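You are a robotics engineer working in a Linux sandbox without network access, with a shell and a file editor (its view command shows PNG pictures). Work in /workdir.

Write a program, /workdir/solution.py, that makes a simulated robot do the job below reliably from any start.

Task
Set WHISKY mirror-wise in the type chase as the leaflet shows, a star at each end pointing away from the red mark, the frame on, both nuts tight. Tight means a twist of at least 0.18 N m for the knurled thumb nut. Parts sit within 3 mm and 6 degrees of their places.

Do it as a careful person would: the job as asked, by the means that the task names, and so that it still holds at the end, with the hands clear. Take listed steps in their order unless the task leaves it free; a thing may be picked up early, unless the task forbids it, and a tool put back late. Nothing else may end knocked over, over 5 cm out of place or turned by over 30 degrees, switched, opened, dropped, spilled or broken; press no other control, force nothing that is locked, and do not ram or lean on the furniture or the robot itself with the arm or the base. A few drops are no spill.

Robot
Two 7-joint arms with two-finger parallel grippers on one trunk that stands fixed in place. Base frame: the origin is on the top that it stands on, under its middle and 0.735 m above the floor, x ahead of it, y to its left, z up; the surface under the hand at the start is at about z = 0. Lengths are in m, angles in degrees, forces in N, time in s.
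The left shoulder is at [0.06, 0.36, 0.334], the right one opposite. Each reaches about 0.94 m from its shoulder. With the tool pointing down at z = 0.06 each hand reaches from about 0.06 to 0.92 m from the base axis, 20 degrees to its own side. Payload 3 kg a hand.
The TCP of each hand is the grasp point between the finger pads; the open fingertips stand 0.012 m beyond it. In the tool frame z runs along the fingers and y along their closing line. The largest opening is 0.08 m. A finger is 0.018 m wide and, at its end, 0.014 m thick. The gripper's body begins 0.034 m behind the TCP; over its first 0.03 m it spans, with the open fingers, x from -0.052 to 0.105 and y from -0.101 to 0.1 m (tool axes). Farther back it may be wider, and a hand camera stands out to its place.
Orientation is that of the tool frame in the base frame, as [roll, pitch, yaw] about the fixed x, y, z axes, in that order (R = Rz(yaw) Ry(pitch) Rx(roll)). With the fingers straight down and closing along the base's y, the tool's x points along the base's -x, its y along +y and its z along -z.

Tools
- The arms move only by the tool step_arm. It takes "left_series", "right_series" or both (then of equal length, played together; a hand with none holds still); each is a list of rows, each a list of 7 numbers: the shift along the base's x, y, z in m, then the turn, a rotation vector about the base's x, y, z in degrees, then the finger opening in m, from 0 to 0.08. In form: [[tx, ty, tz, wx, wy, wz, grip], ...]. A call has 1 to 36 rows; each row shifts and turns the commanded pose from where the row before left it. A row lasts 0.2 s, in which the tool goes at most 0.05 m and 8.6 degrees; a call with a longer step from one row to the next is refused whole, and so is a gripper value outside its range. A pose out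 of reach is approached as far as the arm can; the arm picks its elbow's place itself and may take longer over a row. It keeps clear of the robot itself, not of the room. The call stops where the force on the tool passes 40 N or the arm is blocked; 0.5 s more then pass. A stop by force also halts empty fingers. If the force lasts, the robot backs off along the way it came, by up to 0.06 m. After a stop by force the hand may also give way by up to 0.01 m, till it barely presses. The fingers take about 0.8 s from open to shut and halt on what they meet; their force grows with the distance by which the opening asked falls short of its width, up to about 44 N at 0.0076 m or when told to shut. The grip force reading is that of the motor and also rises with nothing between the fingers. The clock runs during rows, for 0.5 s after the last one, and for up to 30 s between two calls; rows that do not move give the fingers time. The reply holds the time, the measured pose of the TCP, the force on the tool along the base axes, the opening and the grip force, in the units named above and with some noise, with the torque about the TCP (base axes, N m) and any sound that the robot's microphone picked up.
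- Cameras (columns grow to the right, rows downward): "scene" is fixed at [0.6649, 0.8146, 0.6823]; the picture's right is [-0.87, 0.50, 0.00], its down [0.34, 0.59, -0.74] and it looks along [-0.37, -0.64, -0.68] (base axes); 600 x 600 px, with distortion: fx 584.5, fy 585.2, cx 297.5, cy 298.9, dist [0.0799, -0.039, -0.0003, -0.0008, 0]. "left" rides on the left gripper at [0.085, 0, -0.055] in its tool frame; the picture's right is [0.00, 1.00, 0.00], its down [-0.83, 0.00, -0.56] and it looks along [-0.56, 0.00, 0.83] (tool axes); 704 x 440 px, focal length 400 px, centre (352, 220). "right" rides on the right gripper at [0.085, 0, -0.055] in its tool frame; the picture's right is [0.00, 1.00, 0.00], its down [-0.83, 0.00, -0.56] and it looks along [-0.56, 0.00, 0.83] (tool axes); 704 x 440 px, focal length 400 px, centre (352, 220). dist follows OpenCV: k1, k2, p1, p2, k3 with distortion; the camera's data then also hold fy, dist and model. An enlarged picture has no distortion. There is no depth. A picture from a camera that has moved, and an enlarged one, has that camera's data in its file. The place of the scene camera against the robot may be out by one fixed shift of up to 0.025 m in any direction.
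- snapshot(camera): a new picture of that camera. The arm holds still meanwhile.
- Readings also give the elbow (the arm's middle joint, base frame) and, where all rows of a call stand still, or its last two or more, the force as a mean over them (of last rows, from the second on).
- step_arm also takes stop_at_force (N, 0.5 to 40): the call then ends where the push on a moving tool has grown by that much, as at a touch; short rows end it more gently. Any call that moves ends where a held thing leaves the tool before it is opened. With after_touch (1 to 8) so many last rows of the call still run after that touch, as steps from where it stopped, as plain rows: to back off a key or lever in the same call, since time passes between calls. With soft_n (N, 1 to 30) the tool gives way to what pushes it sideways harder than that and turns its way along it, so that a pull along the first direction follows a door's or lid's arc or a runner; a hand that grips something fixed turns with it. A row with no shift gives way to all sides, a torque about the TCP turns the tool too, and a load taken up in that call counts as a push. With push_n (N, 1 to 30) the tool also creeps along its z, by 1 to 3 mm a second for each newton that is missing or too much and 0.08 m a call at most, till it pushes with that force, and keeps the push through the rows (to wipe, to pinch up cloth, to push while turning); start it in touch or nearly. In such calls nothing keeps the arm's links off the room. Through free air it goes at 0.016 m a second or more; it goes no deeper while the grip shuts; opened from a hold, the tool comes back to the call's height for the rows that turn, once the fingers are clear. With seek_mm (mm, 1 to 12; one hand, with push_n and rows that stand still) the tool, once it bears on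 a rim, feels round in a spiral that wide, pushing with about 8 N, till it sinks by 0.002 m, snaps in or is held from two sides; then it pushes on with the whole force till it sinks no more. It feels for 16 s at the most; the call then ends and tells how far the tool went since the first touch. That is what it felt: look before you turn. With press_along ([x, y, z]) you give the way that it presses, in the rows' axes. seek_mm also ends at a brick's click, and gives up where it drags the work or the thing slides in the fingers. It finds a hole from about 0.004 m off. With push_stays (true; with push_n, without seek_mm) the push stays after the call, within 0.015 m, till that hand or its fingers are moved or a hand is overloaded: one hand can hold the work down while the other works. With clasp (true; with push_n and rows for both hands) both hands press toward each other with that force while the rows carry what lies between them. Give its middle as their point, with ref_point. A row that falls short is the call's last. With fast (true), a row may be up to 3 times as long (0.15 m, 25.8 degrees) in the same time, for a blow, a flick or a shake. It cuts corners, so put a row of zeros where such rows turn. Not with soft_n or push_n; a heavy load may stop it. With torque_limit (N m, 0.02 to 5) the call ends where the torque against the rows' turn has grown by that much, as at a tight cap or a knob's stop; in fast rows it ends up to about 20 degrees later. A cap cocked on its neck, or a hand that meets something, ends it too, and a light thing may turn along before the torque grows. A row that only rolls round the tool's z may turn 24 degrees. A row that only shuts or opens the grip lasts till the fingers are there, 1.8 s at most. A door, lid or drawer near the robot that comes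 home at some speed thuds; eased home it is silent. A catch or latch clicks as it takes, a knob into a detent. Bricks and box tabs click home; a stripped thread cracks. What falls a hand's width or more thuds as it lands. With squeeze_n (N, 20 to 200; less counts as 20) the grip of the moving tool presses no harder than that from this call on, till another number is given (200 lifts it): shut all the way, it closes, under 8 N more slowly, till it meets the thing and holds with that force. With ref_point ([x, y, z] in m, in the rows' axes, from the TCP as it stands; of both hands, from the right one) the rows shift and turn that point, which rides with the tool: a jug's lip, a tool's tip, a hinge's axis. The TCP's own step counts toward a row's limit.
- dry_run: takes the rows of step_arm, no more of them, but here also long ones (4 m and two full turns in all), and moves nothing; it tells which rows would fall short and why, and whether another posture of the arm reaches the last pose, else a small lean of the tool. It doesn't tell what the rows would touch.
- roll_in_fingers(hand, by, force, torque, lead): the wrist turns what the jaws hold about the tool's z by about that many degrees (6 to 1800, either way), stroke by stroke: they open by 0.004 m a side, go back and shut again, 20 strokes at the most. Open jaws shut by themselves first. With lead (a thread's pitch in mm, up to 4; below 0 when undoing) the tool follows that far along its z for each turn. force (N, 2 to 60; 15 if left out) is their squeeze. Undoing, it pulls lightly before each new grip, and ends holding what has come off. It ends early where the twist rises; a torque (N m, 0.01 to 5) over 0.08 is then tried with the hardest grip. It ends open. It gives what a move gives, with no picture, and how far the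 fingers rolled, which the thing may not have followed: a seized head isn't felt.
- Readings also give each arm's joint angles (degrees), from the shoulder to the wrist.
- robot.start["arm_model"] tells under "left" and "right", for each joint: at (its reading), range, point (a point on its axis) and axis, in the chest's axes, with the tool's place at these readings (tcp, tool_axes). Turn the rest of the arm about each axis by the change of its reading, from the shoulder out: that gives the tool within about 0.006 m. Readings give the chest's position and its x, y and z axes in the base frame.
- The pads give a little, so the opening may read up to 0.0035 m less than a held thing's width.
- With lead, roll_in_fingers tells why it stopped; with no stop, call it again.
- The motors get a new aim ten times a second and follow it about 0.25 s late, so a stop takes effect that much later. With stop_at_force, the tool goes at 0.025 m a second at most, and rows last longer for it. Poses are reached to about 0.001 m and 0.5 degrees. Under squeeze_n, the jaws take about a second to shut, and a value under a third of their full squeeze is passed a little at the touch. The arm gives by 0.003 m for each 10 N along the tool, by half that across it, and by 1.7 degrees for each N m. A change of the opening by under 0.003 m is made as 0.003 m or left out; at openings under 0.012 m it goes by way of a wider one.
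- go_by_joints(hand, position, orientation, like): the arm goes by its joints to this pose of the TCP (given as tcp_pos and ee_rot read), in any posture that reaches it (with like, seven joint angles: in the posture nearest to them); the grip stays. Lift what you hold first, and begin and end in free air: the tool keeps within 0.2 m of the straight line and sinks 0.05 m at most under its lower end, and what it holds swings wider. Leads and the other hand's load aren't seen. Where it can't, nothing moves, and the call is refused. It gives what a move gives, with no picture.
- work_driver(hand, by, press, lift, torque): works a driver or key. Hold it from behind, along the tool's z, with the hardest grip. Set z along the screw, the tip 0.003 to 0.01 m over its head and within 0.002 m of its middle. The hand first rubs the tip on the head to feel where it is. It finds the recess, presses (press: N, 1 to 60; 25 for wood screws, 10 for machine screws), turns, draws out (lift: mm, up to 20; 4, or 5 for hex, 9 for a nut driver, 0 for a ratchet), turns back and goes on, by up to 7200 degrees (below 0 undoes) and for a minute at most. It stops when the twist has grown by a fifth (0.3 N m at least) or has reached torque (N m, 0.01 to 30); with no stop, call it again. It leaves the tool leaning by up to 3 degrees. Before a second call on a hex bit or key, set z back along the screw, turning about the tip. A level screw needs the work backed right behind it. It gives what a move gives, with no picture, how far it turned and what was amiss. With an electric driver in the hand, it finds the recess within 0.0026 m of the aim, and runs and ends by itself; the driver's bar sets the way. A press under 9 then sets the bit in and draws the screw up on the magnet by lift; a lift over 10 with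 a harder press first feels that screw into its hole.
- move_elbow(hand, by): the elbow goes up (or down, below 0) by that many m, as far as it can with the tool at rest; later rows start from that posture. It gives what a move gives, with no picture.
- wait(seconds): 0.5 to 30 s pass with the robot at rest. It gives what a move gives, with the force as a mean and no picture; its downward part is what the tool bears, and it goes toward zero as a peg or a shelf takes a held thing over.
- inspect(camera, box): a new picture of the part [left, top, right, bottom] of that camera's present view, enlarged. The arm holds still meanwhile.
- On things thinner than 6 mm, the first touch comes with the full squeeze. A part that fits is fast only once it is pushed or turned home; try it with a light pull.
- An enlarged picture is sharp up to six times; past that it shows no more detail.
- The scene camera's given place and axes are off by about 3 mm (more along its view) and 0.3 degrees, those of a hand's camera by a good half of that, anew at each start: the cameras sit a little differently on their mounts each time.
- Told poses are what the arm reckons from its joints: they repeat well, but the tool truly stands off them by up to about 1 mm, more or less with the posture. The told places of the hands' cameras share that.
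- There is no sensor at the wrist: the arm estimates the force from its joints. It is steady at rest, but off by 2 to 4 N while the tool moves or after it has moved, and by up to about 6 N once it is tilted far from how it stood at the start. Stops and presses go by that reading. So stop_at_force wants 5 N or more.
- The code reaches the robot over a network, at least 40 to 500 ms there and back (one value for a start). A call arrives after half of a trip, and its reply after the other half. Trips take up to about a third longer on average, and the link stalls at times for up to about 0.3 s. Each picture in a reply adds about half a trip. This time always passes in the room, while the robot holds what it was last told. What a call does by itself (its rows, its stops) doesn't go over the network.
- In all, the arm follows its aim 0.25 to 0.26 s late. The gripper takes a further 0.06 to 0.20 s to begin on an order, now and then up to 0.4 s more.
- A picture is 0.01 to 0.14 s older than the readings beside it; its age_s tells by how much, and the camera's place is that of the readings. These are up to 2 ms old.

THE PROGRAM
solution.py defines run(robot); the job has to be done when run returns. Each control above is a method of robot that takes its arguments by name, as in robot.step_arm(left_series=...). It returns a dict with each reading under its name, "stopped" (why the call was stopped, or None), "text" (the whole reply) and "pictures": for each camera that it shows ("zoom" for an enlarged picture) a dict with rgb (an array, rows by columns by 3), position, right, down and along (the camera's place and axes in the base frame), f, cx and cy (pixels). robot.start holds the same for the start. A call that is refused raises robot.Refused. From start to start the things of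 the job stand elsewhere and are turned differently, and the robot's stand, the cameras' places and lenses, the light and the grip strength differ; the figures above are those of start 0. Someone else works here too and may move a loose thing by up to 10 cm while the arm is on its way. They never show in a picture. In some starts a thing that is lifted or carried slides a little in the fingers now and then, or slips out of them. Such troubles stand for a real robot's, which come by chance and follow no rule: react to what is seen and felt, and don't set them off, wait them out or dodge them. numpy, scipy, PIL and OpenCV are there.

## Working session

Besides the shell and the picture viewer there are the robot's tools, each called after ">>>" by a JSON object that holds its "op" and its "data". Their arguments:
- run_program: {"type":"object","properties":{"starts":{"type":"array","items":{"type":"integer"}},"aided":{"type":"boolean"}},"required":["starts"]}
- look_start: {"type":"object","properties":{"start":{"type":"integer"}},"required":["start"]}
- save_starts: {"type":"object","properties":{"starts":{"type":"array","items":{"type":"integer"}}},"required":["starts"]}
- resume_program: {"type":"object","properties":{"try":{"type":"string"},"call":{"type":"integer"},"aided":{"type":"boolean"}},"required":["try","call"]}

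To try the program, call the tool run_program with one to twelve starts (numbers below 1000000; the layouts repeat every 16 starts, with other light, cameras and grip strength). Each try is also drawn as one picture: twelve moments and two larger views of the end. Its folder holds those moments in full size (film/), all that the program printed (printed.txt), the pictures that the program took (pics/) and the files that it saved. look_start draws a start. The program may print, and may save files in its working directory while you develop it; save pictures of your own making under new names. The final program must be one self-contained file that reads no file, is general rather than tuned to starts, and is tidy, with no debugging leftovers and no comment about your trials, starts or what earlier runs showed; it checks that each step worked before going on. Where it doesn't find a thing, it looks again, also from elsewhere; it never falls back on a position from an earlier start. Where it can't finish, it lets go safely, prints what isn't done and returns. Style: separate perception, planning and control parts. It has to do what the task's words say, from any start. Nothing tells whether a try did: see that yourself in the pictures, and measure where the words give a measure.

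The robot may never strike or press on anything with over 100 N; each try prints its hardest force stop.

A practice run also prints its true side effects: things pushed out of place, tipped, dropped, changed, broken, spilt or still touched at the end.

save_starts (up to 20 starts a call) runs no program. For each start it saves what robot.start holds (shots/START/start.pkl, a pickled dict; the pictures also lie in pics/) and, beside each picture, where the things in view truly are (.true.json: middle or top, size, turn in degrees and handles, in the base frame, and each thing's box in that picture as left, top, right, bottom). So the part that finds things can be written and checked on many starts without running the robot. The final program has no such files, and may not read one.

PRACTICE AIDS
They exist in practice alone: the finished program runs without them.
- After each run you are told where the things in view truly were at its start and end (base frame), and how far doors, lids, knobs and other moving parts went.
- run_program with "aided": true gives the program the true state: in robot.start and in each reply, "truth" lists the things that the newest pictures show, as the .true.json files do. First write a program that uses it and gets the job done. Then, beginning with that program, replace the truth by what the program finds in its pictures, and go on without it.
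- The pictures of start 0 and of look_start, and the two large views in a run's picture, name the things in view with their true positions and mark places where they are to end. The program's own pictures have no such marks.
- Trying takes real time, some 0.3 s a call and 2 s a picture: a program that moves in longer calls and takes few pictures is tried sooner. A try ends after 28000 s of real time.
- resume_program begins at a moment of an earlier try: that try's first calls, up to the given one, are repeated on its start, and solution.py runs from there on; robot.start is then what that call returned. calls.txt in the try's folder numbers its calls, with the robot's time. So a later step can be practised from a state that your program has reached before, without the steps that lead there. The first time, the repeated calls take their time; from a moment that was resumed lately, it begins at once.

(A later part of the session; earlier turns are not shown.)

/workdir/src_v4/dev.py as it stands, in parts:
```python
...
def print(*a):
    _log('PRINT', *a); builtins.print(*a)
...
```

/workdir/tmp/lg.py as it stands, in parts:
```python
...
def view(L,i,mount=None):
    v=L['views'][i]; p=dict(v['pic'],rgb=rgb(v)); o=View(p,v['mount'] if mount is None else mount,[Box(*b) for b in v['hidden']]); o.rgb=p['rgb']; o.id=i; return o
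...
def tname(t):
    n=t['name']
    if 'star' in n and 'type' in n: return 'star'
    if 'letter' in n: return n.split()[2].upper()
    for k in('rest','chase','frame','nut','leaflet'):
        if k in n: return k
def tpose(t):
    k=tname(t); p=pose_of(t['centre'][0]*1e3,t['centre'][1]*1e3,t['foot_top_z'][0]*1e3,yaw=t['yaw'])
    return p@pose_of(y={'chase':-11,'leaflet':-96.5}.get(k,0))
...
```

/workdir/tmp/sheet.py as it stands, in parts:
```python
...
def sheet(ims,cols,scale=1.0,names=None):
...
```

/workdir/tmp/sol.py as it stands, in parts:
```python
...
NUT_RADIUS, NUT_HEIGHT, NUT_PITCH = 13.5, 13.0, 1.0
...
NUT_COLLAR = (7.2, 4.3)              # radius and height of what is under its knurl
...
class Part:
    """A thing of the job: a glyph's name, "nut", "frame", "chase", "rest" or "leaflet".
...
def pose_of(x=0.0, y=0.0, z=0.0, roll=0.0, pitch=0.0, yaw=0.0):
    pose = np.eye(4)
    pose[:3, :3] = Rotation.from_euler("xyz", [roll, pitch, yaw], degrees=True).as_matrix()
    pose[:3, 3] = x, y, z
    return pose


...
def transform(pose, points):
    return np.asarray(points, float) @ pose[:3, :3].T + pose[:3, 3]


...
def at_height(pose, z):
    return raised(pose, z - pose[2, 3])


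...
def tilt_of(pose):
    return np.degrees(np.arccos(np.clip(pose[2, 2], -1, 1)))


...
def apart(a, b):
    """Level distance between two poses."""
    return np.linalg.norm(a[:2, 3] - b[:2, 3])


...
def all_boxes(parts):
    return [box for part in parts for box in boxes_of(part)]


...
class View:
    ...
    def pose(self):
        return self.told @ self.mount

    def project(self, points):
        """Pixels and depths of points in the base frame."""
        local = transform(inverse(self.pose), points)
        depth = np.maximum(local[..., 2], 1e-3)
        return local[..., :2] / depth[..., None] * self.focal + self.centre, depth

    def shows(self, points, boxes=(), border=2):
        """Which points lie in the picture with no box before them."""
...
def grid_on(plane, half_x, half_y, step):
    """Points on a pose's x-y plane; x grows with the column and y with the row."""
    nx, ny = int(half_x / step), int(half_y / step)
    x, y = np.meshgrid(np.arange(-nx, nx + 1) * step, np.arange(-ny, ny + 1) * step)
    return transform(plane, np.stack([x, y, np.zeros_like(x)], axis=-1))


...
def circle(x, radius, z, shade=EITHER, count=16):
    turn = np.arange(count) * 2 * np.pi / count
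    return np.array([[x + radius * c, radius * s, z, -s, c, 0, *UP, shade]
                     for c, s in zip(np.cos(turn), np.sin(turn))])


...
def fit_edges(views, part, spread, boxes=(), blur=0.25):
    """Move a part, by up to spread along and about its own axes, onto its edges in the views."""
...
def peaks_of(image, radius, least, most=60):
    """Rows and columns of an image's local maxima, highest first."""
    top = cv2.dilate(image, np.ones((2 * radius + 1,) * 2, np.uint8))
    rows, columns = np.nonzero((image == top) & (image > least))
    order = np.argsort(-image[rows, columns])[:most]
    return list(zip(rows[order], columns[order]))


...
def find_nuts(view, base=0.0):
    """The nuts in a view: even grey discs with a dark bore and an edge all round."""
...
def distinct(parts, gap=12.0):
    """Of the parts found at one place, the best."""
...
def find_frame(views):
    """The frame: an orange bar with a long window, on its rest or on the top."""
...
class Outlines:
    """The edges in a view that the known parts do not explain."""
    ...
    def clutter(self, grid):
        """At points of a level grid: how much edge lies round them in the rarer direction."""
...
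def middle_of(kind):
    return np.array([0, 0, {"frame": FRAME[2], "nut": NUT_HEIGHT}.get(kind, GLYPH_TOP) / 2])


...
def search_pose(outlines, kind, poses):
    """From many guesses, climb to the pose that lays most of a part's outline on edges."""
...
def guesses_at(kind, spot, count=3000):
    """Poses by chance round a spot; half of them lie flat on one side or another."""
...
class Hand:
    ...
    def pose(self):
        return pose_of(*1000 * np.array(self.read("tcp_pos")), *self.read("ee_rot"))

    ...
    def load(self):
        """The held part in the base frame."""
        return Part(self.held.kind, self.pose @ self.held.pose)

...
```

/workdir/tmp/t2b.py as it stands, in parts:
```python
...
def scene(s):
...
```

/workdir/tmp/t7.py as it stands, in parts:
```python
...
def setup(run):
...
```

```bash
cd /workdir/tmp && cat > t8.py <<'E'
from t7 import *
from multiprocessing import Pool
def go(run):
    out=[]
    L,V,j,known,odd=setup(run); fr=find_frame(V)
    ft=[t for t in L['T'] if tname(t)=='frame'][0]
    outlines=[Outlines(v,known) for v in V]
    def near(spot): return sorted((o for o in outlines if o.view.shows(spot,border=30)),key=lambda o:np.linalg.norm(o.view.pose[:3,3]-spot))[:3]
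    # frame
    rnd=np.random.default_rng(0); n=3000
    g=np.array([at_height(fr.pose,rnd.uniform(0,45))@pose_of(0,0,0,rnd.uniform(-40,40),rnd.uniform(-15,15),rnd.normal()*2)@pose_of(*rnd.normal(size=2)*5) for _ in range(n)])
    t0=time.time(); p=search_pose(near(fr.pose[:3,3]),'frame',g); f=fit_edges(V,p,(2,2,2,3,1,1),all_boxes(known),blur=.6)
    out.append(f"{run} frame {p.score:.2f} {six(p.pose)} -> {six(f.pose)} {f.support} err {transform(f.pose,middle_of('frame'))-np.array(ft['centre'])*1e3} tilt {tilt_of(f.pose):.0f}/{ft['tilt']} {time.time()-t0:.1f}")
    known2=known+[Part('frame',f.pose)]
    outlines=[Outlines(v,known2) for v in V]
    grid=grid_on(at_height(j.scene.chase.pose,18),500,400,3.0)
    seen=np.array([v.shows(grid,border=30) for v in V])
    cl=np.sum([o.clutter(grid) for o in outlines]*seen,axis=0)/(seen.sum(axis=0)+0.3)
    for pk in peaks_of(cl.astype(np.float32),5,0.01,12):
        s=grid[pk]; d=[np.linalg.norm(transform(p.pose,middle_of(p.kind))[:2]-s[:2]) for p in odd]; i=np.argmin(d); r=[]
        for k in ([odd[i].kind] if d[i]<25 else [])+['I','W','nut']:
            p=search_pose(near(s),k,guesses_at(k,s)); f=fit_edges([o.view for o in near(s)],p,(1,1,1,2,2,2),all_boxes([x for x in known2 if x.kind!='leaflet']),blur=.6)
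            r.append(f"{k} {p.score:.2f}/{f.support[:3].mean():.2f}")
            if d[i]<25 and len(r)==1: r[-1]+=f" e{np.linalg.norm(transform(f.pose,middle_of(k))-transform(odd[i].pose,middle_of(k))):.1f} t{tilt_of(f.pose):.0f}/{tilt_of(odd[i].pose):.0f}"
        out.append(f"   {s[:2].round()} {cl[pk]:.3f} {'TRUE' if d[i]<25 else ''} {', '.join(r)}")
    return out
with Pool(4) as p:
    for o in p.map(go,sys.argv[1:]): print('\n'.join(o))
E
nproc; OMP_NUM_THREADS=1 python3 t8.py 033_start6 033_start7 033_start8 033_start10
```

```text
2
033_start6 frame 0.54 [544.58 284.93  13.01  -6.27  -0.42  44.49] -> [544.49 285.13  13.13  -5.8   -0.26  44.38] [0.73 0.76 0.8  0.78 0.77 0.76] err [0.19 0.41 0.1 ] tilt 6/6 1.1
   [393. 466.] 0.059 TRUE I 0.77/0.73 e0.7 t89/92, I 0.77/0.73, W 0.41/0.40, nut 0.39/0.40
   [311. 332.] 0.055 TRUE S 0.78/0.74 e0.4 t89/90, I 0.79/0.72, W 0.46/0.42, nut 0.55/0.48
   [386. 330.] 0.054 TRUE star 0.74/0.64 e0.9 t98/97, I 0.56/0.49, W 0.53/0.49, nut 0.45/0.41
   [461. 305.] 0.039 TRUE K 0.58/0.74 e5.7 t98/115, I 0.50/0.60, W 0.42/0.61, nut 0.43/0.42
   [778. 396.] 0.029  I 0.52/0.25, W 0.58/0.43, nut 0.62/0.33
   [709. 693.] 0.025  I 0.58/0.15, W 0.58/0.29, nut 0.75/0.28
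   [686. 669.] 0.025  I 0.45/0.31, W 0.51/0.40, nut 0.47/0.15
   [23. 20.] 0.022  I 0.46/0.43, W 0.49/0.47, nut 0.53/0.38
   [423. 747.] 0.022  I 0.42/0.00, W 0.42/0.24, nut 0.43/0.00
   [ 72. 270.] 0.021  I 0.52/0.13, W 0.42/0.38, nut 0.58/0.26
   [722. 459.] 0.019  I 0.47/0.22, W 0.42/0.30, nut 0.42/0.05
   [512. 791.] 0.018  I 0.45/0.25, W 0.40/0.20, nut 0.46/0.14
033_start7 frame 0.66 [532.85 258.94  11.16   6.2    4.1   56.32] -> [532.44 258.92  12.73   6.41   4.27  56.26] [0.79 0.85 0.82 0.85 0.81 0.84] err [-0.02 -1.08  1.7 ] tilt 8/173 1.2
   [322. 218.] 0.074 TRUE I 0.77/0.77 e0.8 t91/93, I 0.77/0.77, W 0.41/0.52, nut 0.52/0.52
   [309. 103.] 0.073 TRUE nut 0.70/0.63 e0.2 t177/176, I 0.31/0.26, W 0.26/0.29, nut 0.70/0.63
   [380. 485.] 0.070 TRUE nut 0.74/0.68 e0.4 t178/177, I 0.27/0.37, W 0.23/0.33, nut 0.74/0.68
   [520. 349.] 0.059 TRUE K 0.66/0.75 e0.7 t64/62, I 0.62/0.75, W 0.50/0.56, nut 0.32/0.34
   [690. 675.] 0.031  I 0.49/0.27, W 0.54/0.30, nut 0.62/0.10
   [ 74. 270.] 0.026  I 0.41/0.50, W 0.37/0.20, nut 0.53/0.22
   [515. 786.] 0.024  I 0.44/0.20, W 0.42/0.11, nut 0.49/0.00
   [729. 461.] 0.023  I 0.50/0.28, W 0.46/0.19, nut 0.46/0.02
   [771. 401.] 0.023  I 0.62/0.28, W 0.40/0.20, nut 0.50/0.20
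   [432. 741.] 0.021  I 0.45/0.23, W 0.40/0.11, nut 0.46/0.17
   [321. 685.] 0.016  I 0.43/0.31, W 0.39/0.17, nut 0.44/0.26
   [478. 252.] 0.016  I 0.30/0.39, W 0.24/0.28, nut 0.34/0.19
033_start8 frame 0.80 [394.28 138.94   6.45  15.88  -0.    45.31] -> [394.37 138.69   5.95  15.05   0.09  45.37] [0.8  0.83 0.81 0.82 0.8  0.8 ] err [ 1.11 -1.03 -0.19] tilt 15/15 1.3
   [338. 191.] 0.077 TRUE nut 0.58/0.66 e0.6 t64/64, I 0.41/0.57, W 0.35/0.38, nut 0.58/0.66
   [62. 23.] 0.068 TRUE K 0.76/0.71 e0.8 t98/95, I 0.63/0.61, W 0.57/0.47, nut 0.60/0.27
   [152.  51.] 0.060 TRUE nut 0.65/0.58 e0.2 t178/177, I 0.33/0.21, W 0.27/0.30, nut 0.65/0.58
   [21. -8.] 0.049  I 0.44/0.37, W 0.47/0.39, nut 0.58/0.27
   [424. 252.] 0.029  I 0.25/0.21, W 0.31/0.35, nut 0.40/0.28
   [ 76. 269.] 0.024  I 0.47/0.26, W 0.38/0.20, nut 0.56/0.37
   [ 13. -65.] 0.022  I 0.49/0.35, W 0.45/0.36, nut 0.54/0.33
   [651. 253.] 0.021  I 0.31/0.23, W 0.34/0.27, nut 0.43/0.17
   [-59.  11.] 0.021  I 0.59/0.36, W 0.51/0.37, nut 0.71/0.34
   [429. 738.] 0.019  I 0.37/0.19, W 0.36/0.12, nut 0.41/0.14
   [770. 367.] 0.018  I 0.41/0.33, W 0.40/0.29, nut 0.56/0.17
   [278. 631.] 0.016  I 0.51/0.37, W 0.52/0.50, nut 0.44/0.29
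033_start10 frame 0.86 [447.85 212.29  11.15  30.15  -0.56  46.99] -> [448.11 212.14   9.77  30.16   0.2   46.8 ] [0.68 0.89 0.85 0.86 0.79 0.87] err [ 0.58 -0.23 -1.77] tilt 30/30 1.7
   [14.  5.] 0.061  I 0.60/0.37, W 0.52/0.37, nut 0.55/0.25
   [293. 196.] 0.061 TRUE K 0.79/0.75 e0.2 t98/98, I 0.64/0.60, W 0.55/0.50, nut 0.55/0.47
   [305. 126.] 0.056 TRUE nut 0.56/0.70 e0.4 t176/179, I 0.27/0.42, W 0.25/0.36, nut 0.56/0.70
   [675. 656.] 0.040  I 0.55/0.45, W 0.57/0.49, nut 0.57/0.23
   [512. 785.] 0.038  I 0.51/0.48, W 0.50/0.51, nut 0.54/0.32
   [429. 846.] 0.033  I 0.57/0.42, W 0.55/0.33, nut 0.56/0.15
   [ 74. 270.] 0.031  I 0.47/0.41, W 0.36/0.34, nut 0.57/0.55
   [706. 343.] 0.030  I 0.47/0.31, W 0.39/0.30, nut 0.54/0.34
   [590. 575.] 0.023  I 0.39/0.28, W 0.33/0.25, nut 0.33/0.08
   [428. 748.] 0.023  I 0.45/0.23, W 0.40/0.27, nut 0.43/0.00
   [-60.   9.] 0.021  I 0.60/0.38, W 0.63/0.37, nut 0.77/0.47
   [ 14. -65.] 0.020  I 0.49/0.48, W 0.41/0.36, nut 0.46/0.39
```

```bash
cd /workdir/tmp && cat > t9.py <<'E'
from t7 import *
ims=[];names=[]
for run in sys.argv[1:]:
    L,V,j,known,odd=setup(run)
    for v in V:
        for n in find_nuts(v):
            ts=[t for t in L['T'] if tname(t)=='nut']; t=min(ts,key=lambda t:apart(tpose(t),n.pose))
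            up=fit_edges([v],n,(1.5,1.5,0,0,0,0),blur=.4); fl=fit_edges([v],Part('nut',n.pose@pose_of(z=13,roll=180)),(1.5,1.5,0,0,0,0),blur=.4)
            print(run,v.id,round(n.score,2),'tilt',t['tilt'],round(apart(tpose(t),n.pose),1),up.support[:2],fl.support[:2])
            u=v.project(n.pose[None,:3,3]+(0,0,7))[0][0].astype(int); ims.append(cv2.resize(cv2.copyMakeBorder(np.ascontiguousarray(v.rgb[...,::-1]),40,40,40,40,0)[u[1]:u[1]+80,u[0]:u[0]+80],None,fx=2,fy=2,interpolation=cv2.INTER_CUBIC)); names.append(f"{run[9:]} {t['tilt']}")
    for k,t,ids in L['cases']:
        if k=='nut' and t['tilt']>150:
            for i in ids[:2]:
                v=view(L,i); c=np.array(t['centre'])*1e3; n=Part('nut',pose_of(*c[:2]))
                up=fit_edges([v],n,(12,12,0,0,0,0)); fl=fit_edges([v],Part('nut',n.pose@pose_of(z=13,roll=180)),(12,12,0,0,0,0))
                print('  close',run,up.support[:2],fl.support[:2])
                u=v.project(c[None])[0][0].astype(int); ims.append(cv2.resize(cv2.copyMakeBorder(np.ascontiguousarray(v.rgb[...,::-1]),50,50,50,50,0)[u[1]:u[1]+100,u[0]:u[0]+100],(160,160),interpolation=cv2.INTER_CUBIC)); names.append('close')
cv2.imwrite('/workdir/tmp/o.png',sheet(ims,8,1,names))
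E
python3 t9.py 033_start6 033_start7 033_start8 033_start10
```

```text
033_start6 28 0.77 tilt 0 0.5 [0.63 0.63] [0.45 0.47]
033_start6 28 0.72 tilt 0 0.9 [0.62 0.64] [0.35 0.37]
033_start6 29 0.81 tilt 0 1.3 [0.73 0.71] [0.38 0.37]
033_start6 29 0.74 tilt 0 0.1 [0.62 0.66] [0.39 0.39]
033_start6 30 0.77 tilt 0 0.7 [0.72 0.67] [0.44 0.45]
033_start6 31 0.8 tilt 0 1.3 [0.74 0.8 ] [0.22 0.19]
033_start7 28 0.66 tilt 180 3.0 [0.6  0.69] [0.6  0.51]
033_start7 28 0.54 tilt 180 1.0 [0.52 0.46] [0.53 0.54]
033_start7 29 0.7 tilt 180 0.4 [0.68 0.66] [0.5  0.53]
033_start7 29 0.54 tilt 180 2.5 [0.68 0.49] [0.56 0.63]
033_start7 30 0.66 tilt 180 2.3 [0.6  0.62] [0.53 0.6 ]
033_start7 31 0.75 tilt 180 1.2 [0.69 0.64] [0.44 0.51]
  close 033_start7 [0.45 0.45] [0.45 0.49]
  close 033_start7 [0.58 0.57] [0.35 0.4 ]
  close 033_start7 [0.62 0.62] [0.44 0.41]
  close 033_start7 [0.47 0.46] [0.49 0.41]
033_start8 29 0.63 tilt 180 2.4 [0.57 0.55] [0.52 0.49]
033_start10 26 0.86 tilt 0 1.2 [0.8  0.84] [0.34 0.37]
033_start10 27 0.83 tilt 0 1.2 [0.86 0.78] [0.38 0.31]
033_start10 27 0.66 tilt 180 0.7 [0.67 0.62] [0.52 0.54]
  close 033_start10 [0.41 0.48] [0.5  0.47]
  close 033_start10 [0.5  0.48] [0.44 0.44]
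```

View /workdir/tmp/o.png

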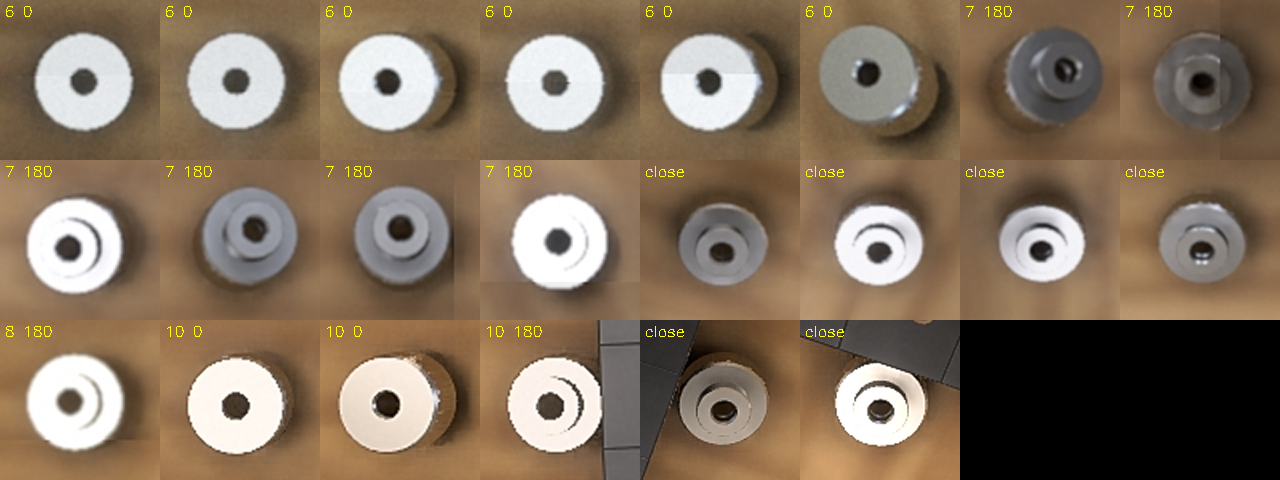

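```bash
cd /workdir/tmp && cat > t10.py <<'E'
from t7 import *
import sol
old=sol.edges_of
sol.edges_of=lambda k: circle(0,NUT_COLLAR[0],NUT_HEIGHT,count=32) if k=='collar' else old(k)
ob=sol.boxes_of
sol.boxes_of=lambda p: [] if p.kind=='collar' else ob(p)
def collar(views,n): return fit_edges(views,Part('collar',n.pose),(1,1,0,0,0,0),blur=.5).support[:2].mean()
for run in ['033_start6','033_start7','033_start8','033_start10']:
    L,V,j,known,odd=setup(run)
    for n in distinct([n for v in V for n in find_nuts(v)]):
        ts=[t for t in L['T'] if tname(t)=='nut']; t=min(ts,key=lambda t:apart(tpose(t),n.pose))
        print(run,t['tilt'],round(collar(V,n),2),[round(collar([v],n),2) for v in V])
for d in sorted(glob.glob('/workdir/runs/029*')+glob.glob('/workdir/runs/034*')+glob.glob('/workdir/runs/027*')):
    L=load(d.split('/')[-1]); V=[view(L,i) for i in range(1,4)]
    print(d[14:],[(round(float(collar(V,n)),2),round(float(max(collar([v],n) for v in V)),2)) for n in distinct([n for v in V for n in find_nuts(v)])])
E
python3 t10.py | sed 's/np.float64//g'
```

```text
033_start6 0 0.04 [(0.04), (0.05), (0.0), (0.0)]
033_start6 0 0.04 [(0.03), (0.03), (0.05), (0.05)]
033_start7 180 0.53 [(0.45), (0.73), (0.75), (0.33)]
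033_start7 180 0.6 [(0.6), (0.58), (0.58), (0.0)]
033_start8 180 0.43 [(0.4), (0.45), (0.0), (0.0)]
033_start10 0 0.05 [(0.01), (0.09), (0.0), (0.0)]
033_start10 180 0.56 [(0.76), (0.48), (0.61), (0.67)]
027_start2 [(0.12, 0.42), (0.02, 0.02)]
027_start3 [(0.09, 0.14), (0.09, 0.23)]
027_start4 [(0.12, 0.21), (0.05, 0.14)]
027_start5 [(0.07, 0.1), (0.09, 0.12)]
029_start10 [(0.09, 0.11), (0.06, 0.06)]
029_start11 [(0.02, 0.03), (0.08, 0.08)]
029_start12 [(0.08, 0.03), (0.0, 0.01)]
029_start13 [(0.03, 0.05), (0.1, 0.08)]
029_start6 [(0.07, 0.09), (0.04, 0.05)]
029_start7 [(0.04, 0.06), (0.01, 0.01)]
029_start8 [(0.08, 0.12)]
029_start9 [(0.12, 0.2), (0.06, 0.06)]
034_start12 [(0.08, 0.15), (0.0, 0.01)]
034_start7 [(0.04, 0.06), (0.01, 0.01)]
034_start8 [(0.07, 0.11)]
034_start9 [(0.08, 0.1), (0.07, 0.07)]
```

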